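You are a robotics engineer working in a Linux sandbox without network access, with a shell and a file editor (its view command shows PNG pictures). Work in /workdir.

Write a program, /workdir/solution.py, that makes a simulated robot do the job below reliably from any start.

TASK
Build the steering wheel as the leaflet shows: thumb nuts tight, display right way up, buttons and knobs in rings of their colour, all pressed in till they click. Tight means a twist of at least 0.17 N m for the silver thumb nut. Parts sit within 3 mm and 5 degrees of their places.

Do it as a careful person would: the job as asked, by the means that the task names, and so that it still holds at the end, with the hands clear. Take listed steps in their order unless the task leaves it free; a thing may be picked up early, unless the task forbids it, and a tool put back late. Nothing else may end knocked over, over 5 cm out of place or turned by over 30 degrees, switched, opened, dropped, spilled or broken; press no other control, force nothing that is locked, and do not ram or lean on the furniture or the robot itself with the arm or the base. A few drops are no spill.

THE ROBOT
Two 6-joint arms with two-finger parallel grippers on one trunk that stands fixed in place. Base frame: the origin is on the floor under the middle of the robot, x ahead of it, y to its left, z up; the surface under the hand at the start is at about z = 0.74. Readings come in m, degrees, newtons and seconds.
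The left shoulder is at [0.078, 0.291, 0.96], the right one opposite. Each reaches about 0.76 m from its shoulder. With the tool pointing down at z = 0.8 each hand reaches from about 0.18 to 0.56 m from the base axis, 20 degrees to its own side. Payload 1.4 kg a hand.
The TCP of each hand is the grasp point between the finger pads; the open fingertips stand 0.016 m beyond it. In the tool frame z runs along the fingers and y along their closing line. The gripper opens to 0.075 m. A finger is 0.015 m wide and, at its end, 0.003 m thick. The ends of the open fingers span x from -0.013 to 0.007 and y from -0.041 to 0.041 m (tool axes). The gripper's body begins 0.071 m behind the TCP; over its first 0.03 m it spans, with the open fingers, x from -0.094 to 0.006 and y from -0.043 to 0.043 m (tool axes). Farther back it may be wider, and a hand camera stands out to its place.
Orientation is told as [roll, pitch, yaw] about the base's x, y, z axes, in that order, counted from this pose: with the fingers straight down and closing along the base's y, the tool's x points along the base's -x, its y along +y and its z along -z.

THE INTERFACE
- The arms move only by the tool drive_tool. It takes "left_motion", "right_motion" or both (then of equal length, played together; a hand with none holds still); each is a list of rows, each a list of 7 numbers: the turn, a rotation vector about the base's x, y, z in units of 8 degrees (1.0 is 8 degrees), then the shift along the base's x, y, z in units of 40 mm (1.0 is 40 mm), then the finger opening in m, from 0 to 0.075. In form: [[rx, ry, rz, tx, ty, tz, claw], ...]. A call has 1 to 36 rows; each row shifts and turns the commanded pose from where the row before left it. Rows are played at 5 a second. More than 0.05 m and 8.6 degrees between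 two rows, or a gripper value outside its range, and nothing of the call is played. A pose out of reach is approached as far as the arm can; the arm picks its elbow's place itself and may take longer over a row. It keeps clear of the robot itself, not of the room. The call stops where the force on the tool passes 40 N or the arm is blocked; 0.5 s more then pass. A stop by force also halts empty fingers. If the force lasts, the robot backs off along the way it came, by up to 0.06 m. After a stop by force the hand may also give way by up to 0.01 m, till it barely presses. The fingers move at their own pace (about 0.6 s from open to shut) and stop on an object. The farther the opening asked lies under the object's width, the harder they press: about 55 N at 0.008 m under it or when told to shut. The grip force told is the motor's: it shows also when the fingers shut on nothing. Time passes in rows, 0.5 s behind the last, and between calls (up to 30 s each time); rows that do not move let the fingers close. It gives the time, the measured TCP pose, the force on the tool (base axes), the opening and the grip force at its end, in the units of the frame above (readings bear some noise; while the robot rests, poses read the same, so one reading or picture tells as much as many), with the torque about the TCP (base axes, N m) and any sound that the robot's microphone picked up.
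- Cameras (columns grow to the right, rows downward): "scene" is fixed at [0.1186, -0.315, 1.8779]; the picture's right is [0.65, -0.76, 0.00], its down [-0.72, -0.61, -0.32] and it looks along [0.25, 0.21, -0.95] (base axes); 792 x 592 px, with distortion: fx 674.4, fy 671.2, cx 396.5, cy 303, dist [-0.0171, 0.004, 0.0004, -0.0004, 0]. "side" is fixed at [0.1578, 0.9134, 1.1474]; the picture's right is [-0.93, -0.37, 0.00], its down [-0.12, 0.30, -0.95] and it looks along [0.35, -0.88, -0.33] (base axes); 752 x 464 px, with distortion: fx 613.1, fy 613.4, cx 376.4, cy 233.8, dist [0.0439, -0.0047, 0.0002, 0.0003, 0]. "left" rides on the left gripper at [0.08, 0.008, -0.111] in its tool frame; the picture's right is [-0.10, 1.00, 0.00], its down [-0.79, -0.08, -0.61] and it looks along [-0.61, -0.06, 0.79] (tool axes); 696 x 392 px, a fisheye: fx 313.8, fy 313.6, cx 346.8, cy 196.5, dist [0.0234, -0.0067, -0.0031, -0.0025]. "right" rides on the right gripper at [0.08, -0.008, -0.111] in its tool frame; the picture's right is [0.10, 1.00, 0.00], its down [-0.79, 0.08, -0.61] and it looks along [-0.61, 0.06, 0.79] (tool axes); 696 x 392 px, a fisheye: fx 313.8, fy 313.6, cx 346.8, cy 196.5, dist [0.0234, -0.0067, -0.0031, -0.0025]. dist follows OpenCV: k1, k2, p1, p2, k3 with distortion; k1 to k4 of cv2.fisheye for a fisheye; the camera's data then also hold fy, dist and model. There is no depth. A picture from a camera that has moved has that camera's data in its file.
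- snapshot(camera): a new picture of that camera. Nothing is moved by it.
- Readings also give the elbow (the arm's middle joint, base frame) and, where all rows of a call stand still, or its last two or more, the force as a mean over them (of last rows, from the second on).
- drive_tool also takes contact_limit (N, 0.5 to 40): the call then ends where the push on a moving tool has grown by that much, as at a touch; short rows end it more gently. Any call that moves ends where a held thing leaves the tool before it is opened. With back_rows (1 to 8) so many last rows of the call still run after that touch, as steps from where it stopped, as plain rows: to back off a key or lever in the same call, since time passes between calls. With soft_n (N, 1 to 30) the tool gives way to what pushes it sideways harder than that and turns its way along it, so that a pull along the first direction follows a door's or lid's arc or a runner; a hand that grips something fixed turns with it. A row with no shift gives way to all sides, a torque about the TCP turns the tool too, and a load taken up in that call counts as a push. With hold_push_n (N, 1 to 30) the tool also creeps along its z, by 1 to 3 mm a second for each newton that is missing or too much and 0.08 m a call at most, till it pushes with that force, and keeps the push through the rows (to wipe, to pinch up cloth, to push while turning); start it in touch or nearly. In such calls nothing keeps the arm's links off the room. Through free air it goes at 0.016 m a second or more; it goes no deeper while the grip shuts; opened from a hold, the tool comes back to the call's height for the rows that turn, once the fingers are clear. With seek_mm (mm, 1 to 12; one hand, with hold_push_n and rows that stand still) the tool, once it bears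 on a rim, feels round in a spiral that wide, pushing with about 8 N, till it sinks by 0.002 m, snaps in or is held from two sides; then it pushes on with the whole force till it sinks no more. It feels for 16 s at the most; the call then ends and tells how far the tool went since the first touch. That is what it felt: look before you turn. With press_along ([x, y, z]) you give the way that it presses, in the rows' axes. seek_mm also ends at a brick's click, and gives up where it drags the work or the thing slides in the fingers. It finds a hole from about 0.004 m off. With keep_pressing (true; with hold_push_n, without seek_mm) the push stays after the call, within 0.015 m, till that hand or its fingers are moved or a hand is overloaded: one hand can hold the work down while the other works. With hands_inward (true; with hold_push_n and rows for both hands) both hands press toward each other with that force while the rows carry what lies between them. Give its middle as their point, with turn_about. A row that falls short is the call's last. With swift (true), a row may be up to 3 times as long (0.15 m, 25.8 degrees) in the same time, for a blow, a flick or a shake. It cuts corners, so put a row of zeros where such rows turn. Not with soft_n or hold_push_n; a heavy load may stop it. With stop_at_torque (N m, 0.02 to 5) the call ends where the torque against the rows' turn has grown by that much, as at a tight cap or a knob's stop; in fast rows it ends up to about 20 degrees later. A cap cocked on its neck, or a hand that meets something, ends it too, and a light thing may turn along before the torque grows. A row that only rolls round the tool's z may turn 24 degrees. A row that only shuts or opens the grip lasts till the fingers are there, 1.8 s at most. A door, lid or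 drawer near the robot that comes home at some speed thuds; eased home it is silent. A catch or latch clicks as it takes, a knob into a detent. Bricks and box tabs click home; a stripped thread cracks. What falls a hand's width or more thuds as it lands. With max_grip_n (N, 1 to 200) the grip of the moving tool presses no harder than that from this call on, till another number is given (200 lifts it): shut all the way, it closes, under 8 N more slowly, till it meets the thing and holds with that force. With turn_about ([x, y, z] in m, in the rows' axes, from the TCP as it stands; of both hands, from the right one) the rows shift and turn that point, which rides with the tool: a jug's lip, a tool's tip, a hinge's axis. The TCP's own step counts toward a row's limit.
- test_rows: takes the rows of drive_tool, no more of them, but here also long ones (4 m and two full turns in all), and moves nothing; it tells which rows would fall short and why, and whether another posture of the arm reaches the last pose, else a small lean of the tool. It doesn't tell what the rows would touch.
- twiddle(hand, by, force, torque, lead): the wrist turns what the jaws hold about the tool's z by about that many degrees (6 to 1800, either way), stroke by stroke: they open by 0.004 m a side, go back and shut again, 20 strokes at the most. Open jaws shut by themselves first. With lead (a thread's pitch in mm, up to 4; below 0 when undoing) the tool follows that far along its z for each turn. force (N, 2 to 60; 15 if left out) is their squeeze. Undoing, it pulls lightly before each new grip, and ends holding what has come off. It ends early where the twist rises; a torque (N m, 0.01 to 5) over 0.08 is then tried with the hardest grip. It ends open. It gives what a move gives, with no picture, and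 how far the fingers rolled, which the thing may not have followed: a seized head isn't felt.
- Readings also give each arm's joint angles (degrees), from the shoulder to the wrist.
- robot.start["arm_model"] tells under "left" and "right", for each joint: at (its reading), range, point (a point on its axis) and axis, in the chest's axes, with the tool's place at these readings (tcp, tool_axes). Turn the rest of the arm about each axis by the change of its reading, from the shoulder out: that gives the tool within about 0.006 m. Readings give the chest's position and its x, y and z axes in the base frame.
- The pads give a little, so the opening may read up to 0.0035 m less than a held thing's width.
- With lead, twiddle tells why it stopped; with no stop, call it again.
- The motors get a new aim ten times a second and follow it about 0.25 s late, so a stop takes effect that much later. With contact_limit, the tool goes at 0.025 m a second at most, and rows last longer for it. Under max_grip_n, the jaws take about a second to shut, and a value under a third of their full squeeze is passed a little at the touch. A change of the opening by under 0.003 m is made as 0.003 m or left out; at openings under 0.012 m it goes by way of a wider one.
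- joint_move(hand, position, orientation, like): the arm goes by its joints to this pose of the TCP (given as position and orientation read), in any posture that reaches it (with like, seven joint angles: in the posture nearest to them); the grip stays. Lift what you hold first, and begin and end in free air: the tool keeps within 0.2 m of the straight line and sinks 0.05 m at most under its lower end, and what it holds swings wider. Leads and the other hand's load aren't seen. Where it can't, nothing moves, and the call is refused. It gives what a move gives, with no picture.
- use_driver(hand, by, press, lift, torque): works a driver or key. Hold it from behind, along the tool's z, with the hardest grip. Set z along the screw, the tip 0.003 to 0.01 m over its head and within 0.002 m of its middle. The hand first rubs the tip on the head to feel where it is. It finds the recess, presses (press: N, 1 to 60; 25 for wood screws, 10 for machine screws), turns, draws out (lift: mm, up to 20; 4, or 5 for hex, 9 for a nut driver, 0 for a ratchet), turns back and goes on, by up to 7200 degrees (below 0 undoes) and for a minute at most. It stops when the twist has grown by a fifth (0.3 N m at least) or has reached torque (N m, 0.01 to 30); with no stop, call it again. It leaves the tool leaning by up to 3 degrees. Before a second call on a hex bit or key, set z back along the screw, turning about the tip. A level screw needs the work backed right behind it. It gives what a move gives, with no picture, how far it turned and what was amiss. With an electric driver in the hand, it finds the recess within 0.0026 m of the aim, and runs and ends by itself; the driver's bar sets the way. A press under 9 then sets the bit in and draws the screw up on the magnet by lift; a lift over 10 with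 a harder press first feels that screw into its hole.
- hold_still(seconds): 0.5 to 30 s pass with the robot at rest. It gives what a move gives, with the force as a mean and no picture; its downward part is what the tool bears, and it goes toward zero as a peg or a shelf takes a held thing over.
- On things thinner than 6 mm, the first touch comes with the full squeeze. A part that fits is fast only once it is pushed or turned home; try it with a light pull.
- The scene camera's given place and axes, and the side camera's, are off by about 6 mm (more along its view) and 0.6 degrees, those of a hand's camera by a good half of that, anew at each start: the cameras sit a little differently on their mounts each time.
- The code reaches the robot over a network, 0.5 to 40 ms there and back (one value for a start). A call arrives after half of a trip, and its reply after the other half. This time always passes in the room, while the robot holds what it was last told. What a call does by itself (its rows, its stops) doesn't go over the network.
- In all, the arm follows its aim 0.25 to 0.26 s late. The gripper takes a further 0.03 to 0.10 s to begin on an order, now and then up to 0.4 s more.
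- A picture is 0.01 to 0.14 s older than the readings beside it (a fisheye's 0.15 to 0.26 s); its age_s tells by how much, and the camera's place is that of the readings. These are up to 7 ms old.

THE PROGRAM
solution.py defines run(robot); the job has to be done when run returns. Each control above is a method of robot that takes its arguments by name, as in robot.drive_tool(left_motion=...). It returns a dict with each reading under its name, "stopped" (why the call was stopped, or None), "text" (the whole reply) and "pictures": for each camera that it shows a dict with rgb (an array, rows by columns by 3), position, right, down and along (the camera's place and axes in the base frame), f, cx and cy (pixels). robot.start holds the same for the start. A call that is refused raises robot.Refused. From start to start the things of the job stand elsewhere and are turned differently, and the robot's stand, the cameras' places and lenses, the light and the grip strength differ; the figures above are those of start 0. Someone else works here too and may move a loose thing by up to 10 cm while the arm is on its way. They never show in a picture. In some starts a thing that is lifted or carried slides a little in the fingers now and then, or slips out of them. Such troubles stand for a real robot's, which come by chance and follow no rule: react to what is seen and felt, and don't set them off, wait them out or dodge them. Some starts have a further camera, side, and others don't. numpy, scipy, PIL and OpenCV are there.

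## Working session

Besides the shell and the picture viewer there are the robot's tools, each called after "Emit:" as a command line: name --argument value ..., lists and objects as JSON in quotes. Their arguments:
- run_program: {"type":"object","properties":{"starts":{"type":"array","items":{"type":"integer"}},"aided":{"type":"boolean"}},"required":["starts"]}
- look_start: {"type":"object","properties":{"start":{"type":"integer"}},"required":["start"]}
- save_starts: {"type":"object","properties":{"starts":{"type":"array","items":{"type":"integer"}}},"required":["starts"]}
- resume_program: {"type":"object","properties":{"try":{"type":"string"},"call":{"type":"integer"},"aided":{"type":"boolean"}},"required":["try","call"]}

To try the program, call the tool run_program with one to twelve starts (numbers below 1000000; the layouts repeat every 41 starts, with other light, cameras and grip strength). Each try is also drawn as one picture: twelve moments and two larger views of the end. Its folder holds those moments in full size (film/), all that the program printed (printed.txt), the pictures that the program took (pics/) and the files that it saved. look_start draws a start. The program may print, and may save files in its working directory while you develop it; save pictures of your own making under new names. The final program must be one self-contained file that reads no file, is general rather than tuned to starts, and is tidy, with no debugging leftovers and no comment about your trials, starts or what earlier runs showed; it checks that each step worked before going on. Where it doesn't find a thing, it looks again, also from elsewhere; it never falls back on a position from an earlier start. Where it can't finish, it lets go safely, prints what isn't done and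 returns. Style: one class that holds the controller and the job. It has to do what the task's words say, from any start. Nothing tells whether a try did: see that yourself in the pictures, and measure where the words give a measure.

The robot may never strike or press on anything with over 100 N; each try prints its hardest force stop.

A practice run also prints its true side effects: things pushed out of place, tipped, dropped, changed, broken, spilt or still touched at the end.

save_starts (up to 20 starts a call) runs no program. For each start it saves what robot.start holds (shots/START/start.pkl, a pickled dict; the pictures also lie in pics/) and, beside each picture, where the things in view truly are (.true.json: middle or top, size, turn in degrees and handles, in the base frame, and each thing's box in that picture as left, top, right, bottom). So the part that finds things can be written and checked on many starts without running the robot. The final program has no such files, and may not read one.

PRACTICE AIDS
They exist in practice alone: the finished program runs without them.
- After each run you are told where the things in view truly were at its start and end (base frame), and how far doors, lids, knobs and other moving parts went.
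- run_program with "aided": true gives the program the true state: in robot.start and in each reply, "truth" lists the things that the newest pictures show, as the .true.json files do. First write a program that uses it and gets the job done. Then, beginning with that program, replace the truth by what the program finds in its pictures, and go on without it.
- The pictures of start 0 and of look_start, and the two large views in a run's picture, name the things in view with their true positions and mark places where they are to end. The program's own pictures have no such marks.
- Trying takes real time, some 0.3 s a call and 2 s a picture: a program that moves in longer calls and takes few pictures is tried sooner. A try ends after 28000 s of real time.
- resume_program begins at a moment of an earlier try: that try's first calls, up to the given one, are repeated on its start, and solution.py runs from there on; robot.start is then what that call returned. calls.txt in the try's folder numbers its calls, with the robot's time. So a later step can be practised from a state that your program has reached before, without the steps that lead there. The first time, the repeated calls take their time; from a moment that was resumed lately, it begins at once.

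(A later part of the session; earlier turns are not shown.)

```bash
cd /workdir && cat src/p7_core.py
```

```text
# ---------------------------------------------------------------- the controller and the job

PLAY, PLAY_MEMORY, BACKLASH = math.radians(0.35), math.radians(60), math.radians(0.12)
DETOUR = 0.7
TOUR = ((-51, 0.27, -40), (-45, 0.36, 0), (-35, 0.58, 0), (0, 0.55, 0), (30, 0.4, 0), (-8, 0.38, 0), (10, 0.19, 70))  # angle, reach, yaw
OFFSETS, STAND = np.diag(np.radians([0.5, 0.5, 0.5, 4, 1.7, 2]) ** 2), spread_of(2.5, 2.5, 2.5, 0, 0, 0)
FIT_NOISE = spread_of(0.25, 0.25, 0.25, 0.12, 0.12, 0.12)
SLIDE = spread_of(4, 0.7, 4, 2, 9, 3)


def lever(point, origin):
    """Turns a step about origin into the same step about point."""
    matrix = np.eye(6)
    matrix[:3, 3:] = np.cross(np.eye(3), point - origin).T
    return matrix


def upright(T):
    U, _, V = np.linalg.svd(T[:3, :3])
    return pose(T[:3, 3], U @ V)


def eased(length):
    """The shares of a way of this length after each row; no row goes farther than 1, and the first and last go less."""
    count = 1
    while True:
        speeds = np.minimum(np.minimum(np.arange(1, count + 1) / 2.0, np.arange(count, 0, -1) / 4.0), 1.0)
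        if speeds.sum() >= length:
            return np.cumsum(speeds) / speeds.sum()
        count += 1


def row_length(step):
    return max(np.linalg.norm(step[:3]) / 0.04, math.degrees(np.linalg.norm(step[3:])) / 8, 1e-6)


class Trouble(Exception):
    """A step did not come off."""


class WheelBuilder:
    """Keeps one Kalman filter over the arms' errors, the cameras' mounts and the things' poses, and does the job."""

    def __init__(self, robot):
        self.robot, self.reading = robot, robot.start
        self.fixtures, self.parts = make_fixtures(), make_parts()
        self.things = {item["name"]: item for item in self.fixtures + self.parts}
        self.known, self.seated, self.done, self.efforts, self.blocks = set(), {}, [], [], []
        self.parked, self.calibrated, self.brought, self.clicked, self.overturned, self.misfits, self.lost = (set() for _ in range(7))
        self.bare = np.zeros(GRID.shape[:2], bool)
        self.failed_holds, self.tried_places = ({name: [] for name in self.things} for _ in range(2))
        self.false_places, self.patience = [], {part["name"]: 20 for part in self.parts}
        self.held, self.random = None, np.random.default_rng(0)
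        self.opening = {hand: min(max(self.reading[hand + "_grip_width"], 0.0), WIDE_OPEN) for hand in HANDS}
        self.value, self.carrier, self.slot, self.spread = {}, {}, {}, np.zeros((0, 0))
        self.told_mount, self.angles, self.aim = {}, {}, {}
        for hand in HANDS:
            told = told_tool(self.reading, hand)
            self.angles[hand], self.aim[hand] = arm_angles(hand, told), told
            self.told_mount[hand] = inverse(told) @ upright(told_camera(self.reading["pictures"][hand]))
            self.believe(hand + " offset", np.radians([0, 0, 0.6, 0, 0, 0]), OFFSETS)
            self.believe(hand + " stand", np.r_[-1.5 * MM * UP, 0, 0, 0], STAND)
            self.believe(hand + " play", np.zeros(6), np.eye(6) * PLAY ** 2)
            self.believe(hand + " camera", self.told_mount[hand], spread_of(3.5, 2.5, 4, 0.3, 0.3, 0.3), hand)
            self.believe(hand + " fingers", np.eye(4), spread_of(0.1, 0.1, 0.1, 0.05, 0.05, 0.05), hand)

    # ------------------------------------------------------------ what is believed

    def believe(self, name, value, spread, carrier=None, anchor=None):
        """Starts afresh on six unknowns: joint errors, or a pose in the room or in the carrier's tool frame.
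        A pose with an anchor is known against that one."""
        if name not in self.slot:
            self.slot[name] = slice(len(self.spread), len(self.spread) + 6)
            self.spread = np.pad(self.spread, (0, 6))
        rows = self.sensitivity(anchor, value[:3, 3]) if anchor else np.zeros((6, len(self.spread)))
        slot, shared = self.slot[name], rows @ self.spread
        self.spread[slot, :], self.spread[:, slot] = shared, shared.T
        self.spread[slot, slot] = shared @ rows.T + spread
        self.value[name], self.carrier[name] = value, carrier

    def loosen(self, name, spread):
        self.spread[self.slot[name], self.slot[name]] += spread

    def joint_error(self, hand):
        return self.value[hand + " offset"] + self.value[hand + " play"]

    def stand(self, hand):
        """How far an arm is shifted: its joints' offsets turn the tool, but leave it in place amid its reach."""
        read, true = arm_pose(hand, MIDDLE_ANGLES + np.outer((0, 1), self.value[hand + " offset"]))[0][:, :3, 3]
        return self.value[hand + " stand"][:3] + read - true

    def true_arm(self, hand, angles):
        return arm_pose(hand, angles + self.joint_error(hand), self.stand(hand))

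    def read_angles(self, hand, poses):
        """What the joints read when the tool truly is at these poses."""
        return arm_angles(hand, poses, self.stand(hand)) - self.joint_error(hand)

    def tool(self, hand):
        return self.true_arm(hand, self.angles[hand])[0]

    def base(self):
        """The thing that the seats are measured from."""
        return "wheel plate" if "wheel plate" in self.seated else "jig"

    def seat_of(self, part):
        return self.value[self.base()] @ inverse(self.things[self.base()].get("seat", np.eye(4))) @ part["seat"]

    def where(self, name):
        if name in self.seated:
            return self.seat_of(self.things[name])
        carrier = self.carrier[name]
        return self.value[name] if carrier is None else self.tool(carrier) @ self.value[name]

    def resting(self, part):
        """Where a part is, also a loose nut that only looks the right way up; a round part that lies is taken to have its x downward."""
        T = self.where(part["name"]) @ (NUT_OVERTURNED if part["name"] in self.overturned - self.misfits else np.eye(4))
        return T @ spin("z", heading(-T[2, :2]) * lies(part, T))

    def centre(self, item):
        return carry(self.where(item["name"]), middle_of(item))

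    def sensitivity(self, name, point):
        """How all the unknowns move a point that rides on this pose."""
        rows, carrier = np.zeros((6, len(self.spread))), self.carrier[name]
        frame = np.eye(3)
        if carrier is not None:
            tool, axes = self.true_arm(carrier, self.angles[carrier])
            middle, middle_axes = self.true_arm(carrier, MIDDLE_ANGLES)
            rows[:, self.slot[carrier + " offset"]] = rows[:, self.slot[carrier + " play"]] = joint_effects(axes, point)
            rows[:3, self.slot[carrier + " offset"]] -= joint_effects(middle_axes, middle[:3, 3])[:3]
            rows[:3, self.slot[carrier + " stand"]] = np.eye(3, 6)
            frame = tool[:3, :3]
        rows[:, self.slot[name]] = lever(point, self.where(name)[:3, 3]) @ np.kron(np.eye(2), frame)
        return rows

    def take_reading(self, reply):
        self.reading, heard = reply, str(reply.get("heard"))
        for hand in HANDS:
            self.follow(hand, told_tool(reply, hand))
        if "pop" in heard:
            self.clicked -= self.under_the_fingers()
        elif "snap" in heard or "click" in heard:
            self.clicked |= self.under_the_fingers()

    def under_the_fingers(self):
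        """The part that a sound came from: a snap is one going home, and a pop one coming loose again."""
        pads = np.array([carry(self.tool(hand), PAD) for hand in HANDS])
        gaps = {part["name"]: np.linalg.norm(carry(self.seat_of(part), corners_of(part["shape"]))[:, None] - pads, axis=2).min()
                for part in self.parts if part["kind"] in CLICKING and part["name"] in self.brought}
        return {name for name, gap in gaps.items() if gap == min(gaps.values()) < 0.04}

    def follow(self, hand, told):
        """The arm is now read at this pose; the farther it went, the less is known of the play in its joints."""
        angles = arm_angles(hand, told)
        moved = np.maximum(abs(angles - self.angles[hand]) - math.radians(0.1), 0.0)
        kept, slot = math.exp(-np.linalg.norm(moved) / PLAY_MEMORY), self.slot[hand + " play"]
        self.value[hand + " play"] = self.value[hand + " play"] * kept
        self.spread[slot, :] *= kept
        self.spread[:, slot] *= kept
        self.loosen(hand + " play", np.diag((1 - kept ** 2) * PLAY ** 2 + np.minimum(moved, BACKLASH) ** 2))
        self.angles[hand] = angles

    # ------------------------------------------------------------ measuring in pictures

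    def settle(self, seconds):
        self.take_reading(self.robot.hold_still(seconds=seconds))

    def snap(self, camera):
        if camera in HANDS and self.angles[camera][2] < math.radians(-35):
            self.settle(0.7)
        picture = self.robot.snapshot(camera=camera)["pictures"][camera]
        if camera in HANDS:
            self.follow(camera, upright(told_camera(picture)) @ inverse(self.told_mount[camera]))
        elif camera + " camera" not in self.value:
            self.believe(camera + " camera", upright(told_camera(picture)), spread_of(7, 7, 10, 0.6, 0.6, 0.6))
        return {**make_view(picture, self.where(camera + " camera"), self.own_solids(camera)), "name": camera}

    def own_solids(self, camera):
        """The parts of the robot that may stand in a camera's way."""
        solids = list(SHELF)
        for hand in HANDS:
            tool, axes = self.true_arm(hand, self.angles[hand])
            solids += moved_shape(tool, gripper_solids(self.reading[hand + "_grip_width"]))
            if hand != camera:
                solids += link_solids(axes) + moved_shape(tool, [prism(rectangle(-94, 103, -45, 45), -190, -90)])
        return solids

    def things_screens(self, but=None):
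        return [planes for name in sorted(self.known - {but}) for planes in screens_of(self.things[name]["shape"], self.where(name))]

    def screens(self, view, but=None):
        """The planes of the solids that may hide a thing from a view's camera."""
        own = [] if but == view["name"] + " fingers" else self.own_solids(view["name"])
        return [body["planes"] for body in own] + self.things_screens(but)

    def relation(self, view, name):
        """How the unknowns move a thing against a view's camera, and the covariance of that."""
        point = self.where(name)[:3, 3]
        rows = self.sensitivity(name, point) - self.sensitivity(view["name"] + " camera", point)
        return rows, rows @ self.spread @ rows.T + spread_of(0.05, 0.05, 0.05, 0.02, 0.02, 0.02)

    def measure(self, view, name, shape=None, tries=0):
        """Fits a thing's edges to a view within what is known of it, beginning there and at so many random poses around."""
        T, view["camera"] = self.where(name), self.where(view["name"] + " camera")
        (rows, doubt), screens = self.relation(view, name), self.screens(view, name)
        distance = np.linalg.norm(T[:3, 3] - view["camera"][:3, 3])
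        reach = int(np.clip(2.5 * math.sqrt(np.trace(doubt[:3, :3])) * view["picture"]["f"] / distance, 5, 26))
        starts = [nudge(T, step) for step in [np.zeros(6), *self.random.multivariate_normal(np.zeros(6), doubt, tries)]]
        fits = [fit_shape(view, shape or self.things[name]["shape"], T, doubt, screens, reach, start) for start in starts]
        most = max(fit["count"] for fit in fits)
        for fit in fits:
            step, whole = step_between(T, fit["pose"]), min(fit["count"] / (0.85 * most), 1.0) if fit["count"] >= 20 else 0.0
            fit.update(rows=rows, doubt=doubt, step=step, merit=fit["share"] * whole - 0.004 * step @ np.linalg.solve(doubt, step))
        return max(fits, key=lambda fit: fit["merit"])

    def accept(self, fit):
        """Lets a fit correct all that is believed."""
        rows, doubt, information = fit["rows"], fit["doubt"], fit["information"]
        tempered = np.linalg.solve(np.eye(6) + information @ FIT_NOISE, information)
        surprise = np.linalg.solve(np.eye(6) + information @ FIT_NOISE, (inverse(doubt) + information) @ fit["step"])
        damping, gain = inverse(np.eye(6) + tempered @ doubt), self.spread @ rows.T
        change = gain @ damping @ surprise
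        self.spread = self.spread - gain @ damping @ tempered @ gain.T
        self.spread = (self.spread + self.spread.T) / 2
        for name, slot in self.slot.items():
            value = self.value[name]
            self.value[name] = value + change[slot] if value.ndim == 1 else nudge(value, change[slot])

    def observe(self, view, name, slack=np.zeros((6, 6)), least=0.45, shape=None):
        """Measures a thing and, if enough of its edges are found, believes the result. It may have moved by the slack."""
        fit = self.measure(view, name, shape)
        if fit["merit"] < 0.85 and fit["count"]:
            self.loosen(name, slack)
            wider = self.measure(view, name, shape, 12)
            small = name in self.things and is_round(self.things[name]) and self.carrier[name]
            if wider["merit"] > (max(fit["merit"] + 0.2, 0.82) if small else max(fit["merit"] + 0.08, least)):
                fit = wider
            else:
                self.loosen(name, -slack)
        if fit["merit"] > least:
            self.accept(fit)
        return fit["merit"] > least

    def see(self, hand, name):
        """Measures a thing with a hand's camera; if it does not show, once more when the arm has come to rest."""
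        if self.observe(self.snap(hand), name):
            return True
        self.settle(1.0)
        self.loosen(hand + " play", np.eye(6) * PLAY ** 2)
        return self.observe(self.snap(hand), name, least=0.6)

    # ------------------------------------------------------------ finding things

    def tops(self, part):
        """The level tops that a part may lie on: those of loose plates only if it has gone astray."""
        names = [name for name in sorted(self.known - {part["name"]})
                 if name in self.seated or "seat" not in self.things[name] or part["name"] in self.lost]
        return [(self.where(name), self.things[name]["top"]) for name in names if "top" in self.things[name] and self.where(name)[2, 2] > 0.99]

    def decoys(self, look):
        """Solids on which something else looks like this: the leaflet's pictures, and rings like a nut or an overturned button."""
        shapes = {"leaflet": self.things["leaflet"]["shape"], "wheel plate": RING_DISCS * look.get("like_a_ring", False)}
        return [planes for name in sorted(self.known & set(shapes)) for planes in screens_of(shapes[name], self.where(name))]

    def sockets(self, item):
        """Where a part may stand in holes: on a board, or at its seat once it has been brought there."""
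        return [self.where(board["name"]) @ T for board in self.fixtures if board["name"] in self.known
                for kind, T in board.get("sockets", ()) if kind == item.get("kind")] + (
            [self.seat_of(item) @ shift(z=item["proud"] / 2)] if item["name"] in self.brought else [])

    def candidates(self, view, item, near=None):
        """The poses that a thing may have in a view, each with a score for its colours and its edges."""
        view["camera"] = self.where(view["name"] + " camera")
        screens, found = self.screens(view, item["name"]), []
        tops = self.tops(item) if "seat" in item else ()
        for look, sockets in [(item, self.sockets(item))] + ([(item["second look"], ())] if "second look" in item else []):
            for option in sightings(view, look, tops, sockets, near, self.decoys(look)):
                rivals = sum(other["rest"] == option["rest"] and other["item"] is look for other in found)
                if (len(found) < 10 or rivals < 3) and not is_hidden(option, screens):
                    found.append(with_edges(option, screens, 10 if near else 6))
        found.sort(key=lambda option: -option["score"])
        if item["name"] in self.lost and not is_round(item) and found and found[0]["share"] < 0.75:
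            starts = found[:4] + [{**found[0], "pose": self.where(item["name"])}] * bool(near)
            found += [with_edges(leaning(option, self.random), screens, 10 if near else 6) for option in starts]
        return found

    def discount(self, sighting):
        """Below 1 where things were seen before that were not there, or could not be taken."""
        holds = [hold[:3, 3] for _, hold in self.failed_holds[sighting["item"]["name"]]]
        return np.prod([factor for places, factor in ((self.false_places, 0.7), (holds, 0.8))
                        for place in places if np.linalg.norm(centre_of(sighting) - place) < 0.035])

    def credit(self, sighting, overview):
        """A sighting's score, less if it is partly covered or not to be trusted, or if the view from above speaks against it."""
        view, item = sighting["view"], sighting["item"]
        shown = seen_at(view, view["open"], carry(sighting["pose"], item["halo"])).mean() if "core" in item else 1.0
        credit = sighting["score"] * (0.4 + 0.6 * shown) * self.discount(sighting)
        if item["name"] in self.lost and view is not overview:
            points, colour, _ = item["paint"][0]
            points, near = carry(sighting["pose"], points), cv2.dilate(colours_of(overview)[colour], np.ones((9, 9)))
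            covered = np.any([hidden(overview["camera"][:3, 3], points, planes, 2 * MM) for planes in self.things_screens()], axis=0)
            credit *= 1 - 0.6 * (seen_at(overview, overview["open"] * (1 - near), points) * ~covered).mean()
        return credit

    def spot(self, view, overview, items, earlier):
        """Looks for these things in a view, the large ones first, and believes the best of these sightings and the earlier ones."""
        self.known -= {item["name"] for item in items}
        chosen = {}
        for _, group in itertools.groupby(items, lambda item: (item.get("kind") is None, item.get("kind") == "plate")):
            options, taken = [], []
            for item in group:
                kept = [{**earlier[item["name"]], "pose": self.where(item["name"])}] if item["name"] in earlier else []
                if not kept or kept[0]["credit"] < item["clear"]:
                    options += [{**option, "credit": self.credit(option, overview)} for option in self.candidates(view, item) if option["score"] > 0.4]
                options += kept
            for option in sorted(options, key=lambda option: -option["credit"]):
                name, apart = option["item"]["name"], all(np.linalg.norm(centre_of(option) - place) > 0.028 for place in taken)
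                if name not in chosen and apart and not is_hidden(option, self.things_screens()):
                    if option["view"] is view:
                        self.note(view, option)
                    self.known.add(name)
                    chosen[name] = option
                    taken.append(centre_of(option))
        return chosen

    def forget(self, part, place):
        """The part is not at this place, where it was seen."""
        self.known.discard(part["name"])
        self.lost.add(part["name"])
        self.false_places.append(place)

    def note(self, view, sighting):
        name, leans = sighting["item"]["name"], sighting["rest"] == LEANING
        tilt = 9 if leans or lies(sighting["item"], sighting["pose"]) else 0.2
        if sighting["item"].get("kind") == "nut" and name in self.value and sighting["pose"][:3, 2] @ self.where(name)[:3, 2] < -0.7:
            self.overturned ^= {name}
        self.believe(name, sighting["pose"], spread_of(25, 25, 8 if leans else 0.4, tilt, tilt, 9))
        self.known.add(name)
        rows, doubt = self.relation(view, name)
        firm = sighting["information"] + inverse(spread_of(3, 3, 3, 30, 30, 30))
        self.accept({"rows": rows, "doubt": doubt, "information": firm, "step": np.zeros(6)})

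    def look_at(self, hand, target, yaw=0.0, pitch=10.0, distance=0.2):
        """A view of a point from the hand's camera, taken as nearly from this way and distance as the arm can."""
        yaws, pitches, distances = combinations(range(-120, 121, 15), range(-20, 61, 10), distance * np.array([1, 1.2, 1.5, 2]))
        leans = tool_pose((0, 0, 0), heading(target - shoulder_of(hand)) + yaws, pitches)
        cameras = leans @ self.value[hand + " camera"]
        poses = pose(target - unit(cameras[:, :3, 2] - 0.25 * cameras[:, :3, 1]) * distances[:, None] - cameras[:, :3, 3]) @ leans
        ease = self.ease(hand, shift(z=-0.02) @ poses, WIDE_OPEN, self.obstacles())
        eyes, solids = (poses @ self.value[hand + " camera"])[:, :3, 3], self.things_screens()
        covered = sum(hidden(target, eyes, planes, margin) for planes in solids for margin in (0.0, 0.02))
        covered += 3 * is_behind_shelf(eyes, target)
        cost = 3.0 * covered + ((yaws - yaw) / 40) ** 2 + ((pitches - pitch) / 35) ** 2 + ((distances - distance) / 0.08) ** 2
        cost += 100 * np.maximum(0.5 - ease, 0)
        self.opening[hand] = WIDE_OPEN
        if ease[cost.argmin()] > 0:
            self.travel(hand, poses[cost.argmin()])
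        return self.snap(hand)

    def take_turn(self, hand):
        """Makes room for this hand and, the first time, learns its errors from several views of the work."""
        self.park(other(hand))
        if hand not in self.calibrated and "jig" in self.known:
            for yaw, pitch, distance in ((0, 0, 0.3), (45, 20, 0.24), (80, -10, 0.28), (0, 35, 0.22), (-45, 20, 0.24), (-80, -10, 0.26)):
                view = self.look_at(hand, carry(self.where("jig"), (0, -0.025, 0.03)), yaw, pitch, distance)
                self.observe(view, hand + " fingers", least=0.3, shape=finger_edges(self.reading[hand + "_grip_width"]))
                if self.observe(view, self.base()):
                    self.calibrated.add(hand)

    def distrust(self, hand):
        """Has this hand learn its errors anew."""
        self.calibrated.discard(hand)
        self.loosen(hand + " offset", 0.2 * OFFSETS)
        self.loosen(hand + " stand", STAND)

    def views_of_the_bench(self):
        """Views that show the whole bench between them: from above with the arms aside, then under the wheel and all round."""
        for hand in HANDS:
            self.park(hand)
        yield self.snap("scene")
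        for hand, ahead in itertools.product(HANDS, (0.065, -0.02) * ("wheel plate" in self.seated)):
            self.take_turn(hand)
            yield self.look_at(hand, carry(self.where("jig"), (-0.1 * side_of(hand), ahead, 0)), -70 * side_of(hand), 25, 0.22)
        for hand, (angle, reach, yaw) in itertools.product(HANDS, TOUR):
            self.take_turn(hand)
            target = shoulder_of(hand) * (1, 1, 0) + carry(spin("z", angle * side_of(hand)), (reach, 0, TABLE))
            yield self.look_at(hand, target, yaw * side_of(hand), 0, 0.33)
            if angle == 0:
                yield self.snap("scene")

    def search(self, items):
        """Looks all over the bench until each of these things has shown clearly."""
        self.known -= {item["name"] for item in items}
        best, overview = {}, None
        for view in self.views_of_the_bench():
            overview = view if view["name"] == "scene" else overview
            best = self.spot(view, overview, items, best)
            if view is overview:
                bench = (seen_at(view, colours_of(view)["bench"], GRID) > 0.5).astype(np.uint8)
                self.bare |= cv2.morphologyEx(bench, cv2.MORPH_CLOSE, np.ones((25, 25))) > 0
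            if all(item["name"] in best and best[item["name"]]["credit"] >= item["clear"] for item in items):
                return

    def keep_track(self, view, item):
        """Measures a thing that parts stand in; a loose board that does not show where it was may have been moved."""
        if not self.observe(view, item["name"], least=0.6) and "sockets" in item:
            T = self.where(item["name"])
            options = [option for option in self.candidates(view, item, (T[:3, 3], 0.1)) if option["pose"][:3, 0] @ T[:3, 0] > 0.5]
            best = max(options, key=lambda option: option["score"], default=None)
            if best and best["score"] > item["clear"] and best["share"] > 0.7:
                self.note(view, best)

    def inspect(self, hand, part):
        """Looks closely at a part until two views agree on it, and at what is around it."""
        name, target = part["name"], self.centre(part)
        distance = 0.19 + np.linalg.norm(corners_of(part["shape"]), axis=1).max()
        polls = [[{"pose": self.where(name), "score": 0.15}]]
        self.known.discard(name)

        def votes(option):
            return [max((other["score"] for other in poll if alike(part, other["pose"], option["pose"])), default=0.0) for poll in polls]

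        for yaw in (40, -40, 0, 80):
            view = self.look_at(hand, target, yaw, 10, distance)
            for item in self.fixtures[1:3] + [self.things[self.base()]]:
                if item["name"] in self.known and np.linalg.norm(self.centre(item) - target) < 0.2:
                    self.keep_track(view, item)
            polls.append([{**option, "score": option["score"] * self.discount(option)} for option in self.candidates(view, part, (target, 0.13))
                          if option["share"] >= 0.45 * (part["kind"] in CLICKING)])
            best = max(polls[-1], key=lambda option: sum(votes(option)) + option["score"] / 10, default={"score": 0.0})
            if best["score"] > 0.4:
                if not (name in self.known and alike(part, best["pose"], self.where(name)) and self.observe(view, name)):
                    self.note(view, best)
                target = self.centre(part)
                rival = max((sum(votes(option)) for option in polls[-1] if option["rest"] != best["rest"]
                             and not alike(part, option["pose"], best["pose"])), default=0.0)
                if sum(vote > 0.4 for vote in votes(best)) > 1 and (name not in self.lost or rival < sum(votes(best)) - 0.25):
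                    break
        if name not in self.known:
            self.forget(part, target)
            raise Trouble(f"the {name} is not where it was")
        if (self.failed_holds[name] or name in self.lost) and not is_round(part):
            self.observe(view, name, spread_of(3, 3, 4, 12, 12, 5), least=0.7)
        for item in self.parts:
            if item["name"] in self.known - {name, *self.seated} and np.linalg.norm(self.centre(item) - target) < 0.07:
                self.observe(view, item["name"], least=0.6)
```

```bash
cd /workdir && cat src/p5_parts.py
```

```text
# ---------------------------------------------------------------- the things of the job
# The jig's frame has its origin on the table under the hub, x to the right and y away from the robot.
# A part's frame has its origin on the face that comes to rest, with z up.

TABLE = 0.74
STUDS = ((27, 10), (-27, 10), (0, -26))
STUD_TIP = 82
DARK = np.array([-0.7, -0.7, -0.7])
SILVER = ((0.8, 0.8, 1.2), (-7, 0, 7))
WOOD = (5, 0, -5)
RINGS = {"white": (-62, 36), "blue": (62, 36), "yellow": (-65, 72), "orange": (65, 72), "red": (-98, 62),
         "green": (98, 62), "purple": (-54, -36), "gold": (54, -36)}
KNOBS = ("purple", "gold")
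BUTTONS = tuple(colour for colour in RINGS if colour not in KNOBS)
CLICKING = ("button", "knob", "display", "grip")
RING_CONTRAST = {"red": (2, 0, 0), "yellow": (0.9, 0.9, 0), "white": (0.5, 0.5, 0.5), "green": (0, 2, 0),
                 "orange": (1.4, 0, 0), "blue": (0, 0, 2), "purple": (1, 0, 1.5), "gold": (0.9, 0.9, 0)}
CAP_CONTRAST = {"red": (2, -2, 0), "yellow": (0.7, 0.7, -1.4), "white": SILVER, "green": (-2, 2, 0),
                "orange": (1.3, 0, -1.3), "blue": (-1, 0, 1), "purple": (0, -1.5, 1.5), "gold": (0.7, 0.7, -1.4)}
LIGHT_GROUNDS = ("bench", "wood", "white", "red")
ANY_TURN = tuple(range(0, 360, 15))
RING_DISCS = [prism(circle(x, y, 8, 8), 3, 4) for x, y in RINGS.values()]
NUT_OVERTURNED = shift(z=12.5 * MM) @ spin("y", 180)


def holes(centres, radius, z, contrast=(-1, -1, -1)):
    return [mark(circle(x, y, radius), z, contrast, 0.005) for x, y in centres]


def box_outline(half_x, half_y, radius):
    return rounded(rectangle(radius - half_x, half_x - radius, radius - half_y, half_y - radius), radius)


def turned_body(profile, contrast):
    """A convex body of revolution from pairs of radius and height."""
    return solid(np.concatenate([at_height(circle(0, 0, radius), z) for radius, z in profile]), contrast, 0.005)


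def lying(height, axis="y", tilt=0.0, odds=1.0):
    """A way to rest on a level top, and how readily it is believed."""
    return shift(z=height * MM) @ spin(axis, tilt), odds


def holds(places, lows, pitches=np.arange(-28, 57, 4)):
    """Tool poses for these pinches at all pitches, with the fingers' lowest point at each of the heights; the first is the best."""
    index, low, pitch = combinations(range(len(places)), lows, pitches)
    x, y, yaw, width, slant = np.array([(*middle, *more) for middle, *more in places])[index.astype(int)].T
    leans = tool_pose((0, 0, 0), yaw, pitch) @ pose(-PAD)
    return {"poses": shift(x * MM, y * MM, low * MM - lowest(leans, FINGER_TIPS)) @ leans, "widths": width * MM,
            "fault": slant / 50 + np.hypot(x, y) / 400 + (pitch - 8) ** 2 / 4000 + (low != lows[0]), "lying": np.zeros(len(x), bool)}


def some(ways, chosen):
    return {key: column[chosen] for key, column in ways.items()}


def overhang(ways):
    """How far the fingertips of these holds reach under the part's lower face."""
    return np.maximum(abs(ways["poses"][:, 2, 1]) * ways["widths"] / 2 - lowest(ways["poses"], FINGER_TIPS), 0.0)


def one_way(T, width):
    return {"poses": T[None], "widths": np.array([width])}


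def corner_holds(outline, low):
    """Pinches from each corner of a rounded triangle to the side that lies opposite, square to it or at a slant."""
    points, places = along_loop(at_height(outline, 0), 0.5)[0][:, :2], []
    for (corner, facing), slant in itertools.product(zip(STUDS, (-53.1, 53.1, 0)), range(-24, 25, 8)):
        frame = spin("z", facing + slant)[:2, :2]
        across, along = ((points - corner) @ frame).T
        near, far = along[abs(across) < 7].min(), along[abs(across) < 7].max()
        if far - near < 66:
            places += [(corner + frame[:, 1] * (near + far) / 2, facing + slant + flip, far - near, slant ** 2 / 8) for flip in (0, 180)]
    return holds(places, [low])


def round_holds(radius, height, low):
    """Ways to hold a round part that stands, and one that lies with its x downward; the steepest of these can seat it."""
    yaw, pitch = np.array([(0, pitch) for pitch in range(54, 111, 4)] + [(180, -pitch) for pitch in range(46, 103, 4)]).T
    leans, steep = tool_pose((0, 0, 0), yaw, pitch), (0 < pitch) & (pitch < 78)
    tips, z = carry(leans, FINGER_TIPS), height / 2 * MM - carry(leans, [PAD])[:, 0, 2]
    z = np.where(steep, np.maximum(z, 1.2 * MM - tips[..., 2].min(1)), z)
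    on_its_side = {"poses": shift((radius - 1.8) * MM - tips[..., 0].max(1), 0, z) @ leans, "widths": np.full(len(z), 2 * radius * MM),
                   "fault": 0.3 + steep * (pitch - 58) ** 2 / 400, "lying": np.ones(len(z), bool)}
    return joined(holds([((0, 0), yaw, 2 * radius, 0) for yaw in ANY_TURN], [low]), on_its_side)


def long_holds(width):
    return holds([((x, 0), yaw, width, abs(x)) for x in (0, -12, 12) for yaw in (0, 180)], [2.5])


def flat_holds(thickness):
    """Pinches on the top and between the pins of a long part that lies on its side."""
    poses = shift(z=thickness / 2 * MM) @ spin("x", np.array([90, 90, -90, -90])) @ tool_pose((0, 0, 0), np.array([0, 180, 0, 180]), 0) @ pose(-PAD)
    return {"poses": poses, "widths": np.full(4, thickness * MM), "fault": np.zeros(4), "lying": np.ones(4, bool)}


def leaning_holds(width, height, overlap=4.5):
    """Pinches from the foot of a block's near side to its far upper edge, for a hand that leans to reach far.
    A slight lean does not last, for the fingers turn the block square."""
    roll, yaw, pitch, skew, short = combinations(range(4, 23, 2), (0, 180), (24, 30, 36, 40, 44, 48, 50, 53), (0, 4, 8), (0, 13, 25))
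    cos, sin = np.cos(np.radians(roll)), np.sin(np.radians(roll))
    foot = np.minimum((height * cos - width * sin - overlap) / cos, 2.5)
    near, far = np.maximum(foot, 0) * sin - width / 2 * cos, width / 2 * cos + height * sin
    poses = spin("x", roll) @ shift(0, (near + far) / 2 * MM, (width / 2 * sin + foot * cos) * MM) @ touching(tool_pose((0, 0, 0), yaw, pitch))
    ahead = np.sign(poses[:, 0, 2])
    return {"poses": shift(-ahead * short * MM) @ spin("z", skew * ahead) @ poses, "widths": (far - near + skew / 8) * MM,
            "fault": 0.2 + (roll < 8) + (roll / 25) ** 2 + (pitch - 8) ** 2 / 8000 + skew / 100 + (short / 50) ** 2, "lying": np.zeros(len(roll), bool)}


def joined(*tables):
    return {key: np.concatenate([ways[key] for ways in tables]) for key in tables[0]}


def skin_of(item):
    """Points all over a small part; a long one is taken without its pins."""
    if is_round(item):
        corners = corners_of(item["shape"])
        return np.linspace(corners, corners * (1, 1, 0) + item["core"], 4).reshape(-1, 3)
    corners = item["shape"][0]["points"]
    section = corners[ConvexHull(corners[:, 1:]).vertices] * (0, 1, 1)
    section = np.concatenate([section, along_loop(section, 3 * MM)[0]])
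    return np.linspace(*(section + (sign * (corners[:, 0].max() - 3 * MM), 0, 0) for sign in (1, -1)), 45).reshape(-1, 3)


def rough_holds(item, T, floor):
    """Pinches on a part at T from any side and at a slant, as deep as the floor lets them go."""
    long, skin = is_long(item), skin_of(item)
    yaw, pitch, roll, outward = combinations(range(0, 360, 6 if long else 12), (-32, -16, 0, 16, 30, 38, 44, 49), range(-40, 41, 4), range(1 + long))
    poses = inverse(T) @ tool_pose(carry(T, item["core"]), yaw, pitch, roll) @ pose(-PAD)
    line = abs(poses[:, :3, 1])
    along, up = np.degrees(np.arctan2(line[:, [0, 2]].T, [np.hypot(line[:, 1], line[:, 2]), np.hypot(line[:, 1], line[:, 0] * (not long))]))
    poses[:, 0, 3] -= outward * np.sign(poses[:, 0, 2]) * np.maximum(skin[:, 0].max() - (10 + 0.5 * along) * MM, 0.0)
    fault = (pitch - 8) ** 2 / 4000 + roll ** 2 / 1500 + 0.2 * outward
    fit, overturned = np.maximum(*(joint_room(arm_angles(hand, T @ poses @ shift(z=-0.035))) for hand in HANDS)) > -4, T[2, 2] < -0.75
    if long:
        between_pins = (up > 78) & (along < 10) & (outward == 0) & (0 <= pitch) & (pitch <= 30) & item["holds"]["lying"].any()
        fit &= (along < (30 if floor > TABLE else 54)) & ((up < item["slant"]) | between_pins)
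        fault += (along / (18 if floor > TABLE else 45)) ** 2 + 2 * (up / item["slant"]) ** 2 * ~between_pins
        fault += overturned * np.where((outward > 0) & (pitch > 40), (along / 15) ** 2 - pitch / 25, 1.0)
    else:
        fit &= (pitch < -30) | (pitch > 40) | (not overturned)
        fault += np.minimum(up, 90 - up) / 90
    best = np.flatnonzero(fit)[np.argsort(fault[fit])[:3000]]
    poses, fault, leans = poses[best], fault[best], T @ poses[best]
    x, y, z = np.moveaxis(carry(inverse(poses), skin).astype(np.float32), -1, 0)
    lifts = unit(leans[:, 2, :3] * (1, 0, 1))
    across = (unit(poses[:, :3, 1] * (not long, 1, 1)) @ skin.T).astype(np.float32)

    def reaches(values, rise):
        """The extremes of these values among the points that the fingers cover when they have risen by so much."""
        u, w = x - (rise * lifts[:, 0])[:, None], 15.5 * MM - z + (rise * lifts[:, 2])[:, None]
        covered = (w > np.maximum(0.2 * (4.5 * MM - u), 0)) & (u < 7 * MM) & (u > -4 * MM - 0.87 * w)
        return np.array([np.where(covered, sign * values, -1.0).max(1) for sign in (1, -1)])

    rise = 0.0
    for _ in range(2):
        sides = reaches(y, rise - 1 * MM)
        widths, middles = sides.sum(0), (sides[0] - sides[1]) / 2
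        tips = lowest(leans @ shift(y=middles), FINGER_TIPS) - abs(leans[:, 2, 1]) * opening_for(leans, widths) / 2
        rise = np.maximum(floor - 0.5 * MM - tips, 0.0) / np.linalg.norm(leans[:, 2, :3:2], axis=1)
    missed = [(np.array([across.max(1), -across.min(1)]) - reaches(across, rise + margin * MM)).max(0) / MM for margin in (2.0, 5.0)]
    ways = {"poses": poses @ pose(rise[:, None] * lifts) @ shift(y=middles), "widths": widths, "fault": fault + 0.15 * np.minimum(missed[1], 4)}
    return some(ways, (widths < WIDE_OPEN - 0.007) & (missed[0] < 1.5))


def thing(name, shape, paint, around, rests, turns=(0,), **more):
    """A thing's edges, its colours, points just off it, its ways to rest and the turns that leave it the same."""
    return {"name": name, "shape": shape, "paint": paint, "halo": around, "turns": turns,
            "rests": [T for T, _ in rests], "odds": [odds for _, odds in rests], "proud": 0.0, "lay": [0], "clear": 0.68, "shows": 0.5, **more}


def jig():
    base, hub, label = rectangle(-139.8, 139.8, -85.1, 39.5), circle(0, 0, 37, 48), rectangle(-30.3, 30.3, -82.9, -69.4)
    shape = [wall(base, 0, 7, ((-2.2, 0, 1.2), (-3, 0, 3))), mark(label, 7, (1.6, 0.4, -0.6)), wall(hub, 34, 40, SILVER, 0.012),
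             prism(base, 0, 6.8), prism(circle(0, 0, 36.5), 34, 39.8), prism(circle(0, 0, 27), 7, 34)]
    shape += [prism(circle(x, -52.4, 6), 7, 58, ((1.5, 1, 0), (-5, 0, 6))) for x in (-105.4, 105.4)]
    shape += [prism(circle(x, y, 3, 8), 40, STUD_TIP) for x, y in STUDS]
    shape += [prism(circle(x, y, 6.5, 8), 7, 10) for x in (-128, 128) for y in (-74, 28)]
    paint = [patch(base, 7, "grey", 1, 4, [circle(0, 0, 50), label]), patch(hub, 40, "white", 0.6)]
    spikes = np.array([(x, y, STUD_TIP) for x, y in STUDS] + [(x, -52.4, 58) for x in (-105.4, 105.4)]) * MM
    return thing("jig", shape, paint, halo(base, 3, (6, 12, 20)), [lying(0)], top=(base, 7, "grey"), spikes=spikes, clear=0.58)


def board(name, half_x, half_y, height, radius, centres, sockets, covered=()):
    """A wooden board with holes that parts stand in."""
    outline = rectangle(-half_x, half_x, -half_y, half_y)
    shape = [prism(outline, 0, height, WOOD, 0.02)] + holes(centres, radius, height)
    return thing(name, shape, [patch(outline, height, "wood", 1, 3, covered)], halo(outline, height / 2, (7, 13, 22)),
                 [lying(0)], top=(outline, height, "wood"),
                 sockets=[(kind, shift(x * MM, y * MM, height * MM) @ spin("z", yaw)) for kind, x, y, yaw in sockets])


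def rack():
    centres = [(x, 0) for x in range(-120, 121, 48)]
    return board("rack", 140, 20, 18, 6.3, centres, [("button", x, y, 0) for x, y in centres])


def tray():
    centres = [(-95, 20), (-95, -20), (-37, 20), (-37, -20), (35, 32), (85, 32), (30, -32), (90, -32)]
    sockets = [("grip", -95, 0, 90), ("grip", -37, 0, 90), ("display", 60, 32, 0), ("knob", 30, -32, 0), ("knob", 90, -32, 0)]
    return board("tray", 120, 60, 12, 3.8, centres, sockets, [rectangle(15, 105, 5, 60)])


def leaflet():
    sheet, rest = rectangle(-210, 210, 0, 297), lying(3, "x", 60)
    panels = [rectangle(112, 190, 18, 68), rectangle(20, 85, 28, 68), rectangle(-185, -125, 212, 232), rectangle(125, 178, 216, 238)]
    bench, _, _ = patch(rectangle(-210, 210, -30, 0), 1, "bench")
    paint = [patch(panel, 0, "dark") for panel in panels] + [patch(sheet, 0, "paper", 2, 4, panels)]
    return thing("leaflet", [prism(sheet, -4, 0, SILVER, 0.02)], paint + [(carry(inverse(rest[0]), bench), "bench", 2)],
                 halo(panels[0], 0, 12), [rest], ground="paper", clear=0.44)


def paddle_bar():
    outline = mirrored([(8.8, -37.7), (14.3, -35.3), (34.1, -18.6), (39.2, -15.1), (46.6, -12.8), (76, -10), (78.3, -32.8),
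                        (80.9, -34.9), (95.3, -30.4), (97.8, -22.8), (97.9, 24.8), (95.4, 32.7), (81.7, 37), (78.4, 36.3),
                        (76.5, 16.5), (37.4, 22)])
    pieces = (rectangle(-98, -77, -34, 36), rectangle(77, 98, -34, 36), rectangle(-77, 77, -11, 19),
              np.array([(-38, -11), (-10, -37), (10, -37), (38, -11)]))
    shape = [wall(outline, 0, 4, (-0.9, 0, 0.9), 0.012)] + holes(STUDS, 3.45, 4, (1.2, 0, -1.2))
    lobes = [((x, y), yaw, 20, 0) for x in (-87.5, 87.5) for y in (-23, 27) for yaw in (90, -90)]
    return thing("paddle bar", shape + [prism(piece, 0.5, 3.9) for piece in pieces], [patch(outline, 4, "blue")],
                 halo(outline, 2, (4, 8)), [lying(22), lying(0, odds=0.8)], kind="plate", depth=(STUD_TIP - 40) * MM, seat=shift(z=40 * MM),
                 holds=holds(lobes, [-5, 0.7]), lay=[], blocks=rectangle(-62, 62, -31, 31))


def wheel_plate():
    outline = mirrored([(39.4, -61.8), (74.8, -62), (88.6, -63.2), (100.5, -65.7), (110.5, -67.4), (119.8, -63.4), (128, -56.7),
                        (130.3, -44.9), (130.9, -9.3), (130.2, 28.2), (128.1, 52.1), (121.5, 66.7), (112.2, 80.4),
                        (97.2, 85.7), (78.8, 89.1), (39.4, 89.7)])
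    shape, paint = [wall(outline, 0, 4, DARK), prism(outline * 0.98, 0.5, 3.9)], [patch(outline, 4, "rubber", 1, 4)]
    for colour, (x, y) in RINGS.items():
        outer, inner = (14.5, 10.9) if colour in KNOBS else (11.25, 7.4)
        contrast = np.array(RING_CONTRAST[colour])
        shape += [mark(circle(x, y, outer, 32), 4, contrast), mark(circle(x, y, inner, 32), 4, -contrast)]
        paint.append((at_height(circle(x, y, (outer + inner) / 2, 10), 4) * MM, colour, 0.06))
    rims = [((x, -8), yaw, 29.5, 0) for x in (-115, 115) for yaw in (90, -90)]
    return thing("wheel plate", shape, paint, halo(outline, 2, (5, 10, 18)), [lying(22), lying(0, odds=0.8)], top=(outline, 4, "black"),
                 kind="plate", depth=(STUD_TIP - 58) * MM, seat=shift(z=58 * MM), holds=holds(rims, [-5, 0.7]), lay=[],
                 blocks=rectangle(-57, 57, -61, 61), clear=0.57)


def triangle(name, colour, height, seat, low):
    outline = rounded(STUDS, 9.25, 24)
    if colour == "white":
        shape = [mark(outline, height, SILVER, 0.008), prism(outline, 0, height)]
    else:
        shape = [prism(outline, 0, height, (1.2, -1.2, 0), 0.008)]
    on_edge = [(shift(z=gap * MM) @ spin("x", 90) @ spin("z", yaw), 0.65) for gap, yaw in ((19.3, 180), (24.9, 53.1), (24.9, -53.1))]
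    return thing(name, shape + holes(STUDS, 3.35, height), [patch(outline, height, colour, 1, 2, [circle(*stud, 3) for stud in STUDS])],
                 halo(outline, height * 0.7, 6), [lying(0), *on_edge], top=(outline, height, colour), kind="plate",
                 depth=(STUD_TIP - seat) * MM, seat=shift(z=seat * MM), holds=corner_holds(outline, low))


def thumb_nut(number):
    outline = circle(0, 0, 11.22, 24)
    shape = [mark(outline, 12.5, SILVER, 0.005), prism(outline, 0, 12.5)] + holes([(0, 0)], 3.04, 12.5)
    paint = [patch(outline, 12.5, "white", 1, 1.5, [circle(0, 0, 3.5)]), patch(circle(0, 0, 1.6), 12.2, "dark", 0.4, 0)]
    return thing(f"thumb nut {number + 1}", shape, paint, halo(outline, 8, 7), [lying(0), lying(11, "y", 90, 0.75)], ANY_TURN,
                 kind="nut", depth=12 * MM, proud=6 * MM, seat=shift(*np.r_[STUDS[number], 70] * MM), holds=round_holds(11, 12.5, 2.5),
                 core=6.3 * MM * UP, lay=[0, 1], shows=0.8, like_a_ring=True)


def with_second_look(item, paint, rests, **more):
    """A part that shows other colours when it lies upside down, or on another ground."""
    return {**item, "second look": {**item, "paint": paint, "rests": [T for T, _ in rests], "odds": [odds for _, odds in rests], **more}}


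def button(colour):
    shape = [turned_body([(8.88, 0), (8.88, 9.1), (6, 12.55)], CAP_CONTRAST[colour]),
             turned_body([(4.6, -11.9), (5.48, -10.9), (5.48, 0)], (-1, -1, 0))]
    item = thing(colour + " button", shape, [(ball(6, 6.5), colour, 1), (ball(3.3, -7.5), "dark", 0.5)], ball(17, 6.5),
                 [lying(9, "y", 90), lying(8.6, "y", 73), lying(12.1, odds=0.85)], ANY_TURN,
                 kind="button", depth=12 * MM, proud=1 * MM, seat=shift(*np.r_[RINGS[colour], 62] * MM), holds=round_holds(9, 9.3, 2),
                 core=4.7 * MM * UP)
    near_side = np.concatenate([at_height(circle(0, 0, 7.3)[7:14], z) for z in (0.5, 4, 7.5)]) * MM
    paint = [(near_side, colour.replace("white", "paper"), 1), (ball(3.8, -7), "dark", 0.7)]
    return with_second_look(item, paint, [lying(13.1, "y", 180)], halo=ball(18, 3), like_a_ring=True)


def knob(colour):
    shape = [turned_body([(11.1, 0), (11.1, 11.3), (8.6, 14)], CAP_CONTRAST[colour]), prism(circle(0, 0, 4, 8), -8, 0)]
    return thing(colour + " knob", shape, [patch(circle(0, 0, 11), 7, colour)], ball(20, 7),
                 [lying(8), lying(11.1, "y", 90, 0.8), lying(8.4, "y", 49, 0.8), lying(14, "y", 180, 0.85)], ANY_TURN,
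                 kind="knob", depth=8 * MM, proud=1 * MM, seat=shift(*np.r_[RINGS[colour], 62] * MM), holds=round_holds(11, 11.3, 2.5),
                 core=5.7 * MM * UP, lay=[0, 1])


def display():
    outline, screen = box_outline(41, 21.5, 3), rectangle(-35.1, 35.1, -16.15, 10.75)
    shape = [prism(outline, 0, 15.5, (-0.7, -0.7, 0), 0.025), {**mark(screen, 15.5, (0, 1, 0), 0.006), "swells": 0.0}]
    paint = [patch(screen, 15.5, "screen"), patch(outline, 15.5, "dark", 1, 1.2, [screen])]
    on_edge = [lying(21.5, "x", tilt, 0.7) for tilt in (90, -90)]
    item = thing("display", shape + [prism(circle(x, 0, 3, 8), -8, 0) for x in (-25, 25)], paint, halo(outline, 10, 5),
                 [lying(8), lying(7.3, "x", 23, 0.9), lying(7.3, "x", -23, 0.9), *on_edge],
                 kind="display", depth=8 * MM, proud=1.5 * MM, seat=shift(0, 62 * MM, 62 * MM),
                 holds=joined(long_holds(44), leaning_holds(44, 16), flat_holds(15.5)), core=8 * MM * UP, slant=23, pins=25)
    return with_second_look(item, [patch(outline, 0, "rubber", 1, 3)], [lying(15.5, "x", 180, 0.7), *on_edge], seen_on=LIGHT_GROUNDS)


def grip(side):
    corner = 5.7 * unit(np.array([(1, 0, 0), (0, 1, 0), (0, 0, 1), (1, 1, 1), *itertools.permutations((0.87, 0.5, 0))]))
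    body = np.concatenate([(corner + (40.7, 8.3, 3.5)) * signs for signs in itertools.product((1, -1), repeat=3)]) + 9.2 * UP
    shape = [solid(body, ((-3.2, 0, 2.5), (1.2, 1.2, 1.2)), 0.008)] + [prism(circle(x, 0, 2.8, 8), -8, 0, DARK, 0.003) for x in (-20, 20)]
    outline = box_outline(46, 14, 3)
    paint = [patch(outline, 9.2, "rubber", 1, 3), (np.array([(x, 0, z) for x in (-20, 20) for z in (-3.5, -6)]) * MM, "rubber", 0.2)]
    rests = [lying(8), lying(7.6, "x", 42, 0.95), lying(14, "x", 90, 0.95), lying(18.4, "x", 180, 0.85)]
    item = thing(side + " grip", shape, paint, halo(outline, 9.2, 7), rests, (0, 180),
                 kind="grip", depth=8 * MM, proud=1.5 * MM, seat=shift(-116 * MM * side_of(side), -10 * MM, 62 * MM) @ spin("z", 90),
                 holds=joined(long_holds(28), flat_holds(18.4)), core=9.2 * MM * UP, slant=50, pins=20, seen_on=LIGHT_GROUNDS, shows=0.8)
    return with_second_look(item, [patch(outline, 9.2, "slate", 1, 3)], rests, seen_on=("black",))


def make_fixtures():
    return [jig(), rack(), tray(), leaflet()]


def make_parts():
    """The parts in the leaflet's order, each with its seat on the jig and the ways to hold it."""
    plates = [paddle_bar(), triangle("spacer", "white", 14, 44, 3), wheel_plate(), triangle("clamp plate", "red", 8, 62, 1.2)]
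    return (plates + [thumb_nut(number) for number in range(3)] + [button(colour) for colour in BUTTONS]
            + [knob(colour) for colour in KNOBS] + [display()] + [grip(side) for side in HANDS])


def corners_of(shape):
    return np.concatenate([feature["points"] for feature in shape])


def middle_of(item):
    return item["paint"][0][0].mean(0)


def is_round(item):
    return item["turns"] is ANY_TURN


def is_long(item):
    return "core" in item and not is_round(item)


def facing(item, poses, eye):
    """These poses of a thing; a long part is rolled about its core to face the eye."""
    if not is_long(item):
        return poses
    _, y, z = (np.einsum("ij,ijk->ik", eye - poses[:, :3, 3], poses[:, :3, :3]) - item["core"]).T
    return poses @ pose(item["core"]) @ spin("x", np.degrees(np.arctan2(-y, z))) @ pose(-item["core"])


def lies(item, T):
    """Whether a round part is on its side."""
    return is_round(item) & (abs(T[..., 2, 2]) < 0.75)


def alike(item, A, B):
    """Whether two poses of a thing are much the same."""
    agreement = (A[:3, :3] * (B @ spin("z", item["turns"]))[:, :3, :3]).sum(2)
    return (np.linalg.norm(carry(A, middle_of(item)) - carry(B, middle_of(item))) < 0.018
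            and ((agreement[:, 0] > 0.8) & (agreement[:, 2] > 0.975)).any())


def squared(item, T, width):
    """A part's pose T in the tool's frame once the fingers have shut to this width; None if that fits none of its holds."""
    ways = item["holds"]
    misfit = abs(ways["widths"] - 1 * MM - width)
    if misfit.min() > 2 * MM:
        return None
    if is_round(item):
        T = T @ spin("z", heading(T[1, :2]) - 90)
        T = T @ spin("z", 180 * (T[2, 0] < 0))
    lines = ways["poses"][:, :3, 1] @ T[:3, :3].T
    apart = np.linalg.norm(carry(T @ ways["poses"], [PAD])[:, 0] - PAD, axis=1)
    best = np.argmin(np.arccos(np.clip(lines[:, 1], -1, 1)) + 10 * apart + 0.25 * (misfit / MM) ** 2)
    if is_long(item) and unit(T[1, 1:3]) @ unit(ways["poses"][best, 1:3, 1]) < 0.55:
        return None
    axis = np.cross(lines[best], (0, 1, 0))
    T = pose(PAD, turn(unit(axis) * math.atan2(np.linalg.norm(axis), lines[best, 1]))) @ pose(-PAD) @ T
    return shift(y=-(T @ ways["poses"][best])[1, 3]) @ T


def boxes_of(shape, T):
    """Boxes around the solids of a shape."""
    yaw, faces = heading(T[:3, 1]), [T[:3, 2]] * int(0.1 < T[2, 2] < 0.9999)
    return [box_around(carry(T, feature["points"]), yaw, faces) for feature in shape if feature["kind"] == "solid"]
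```

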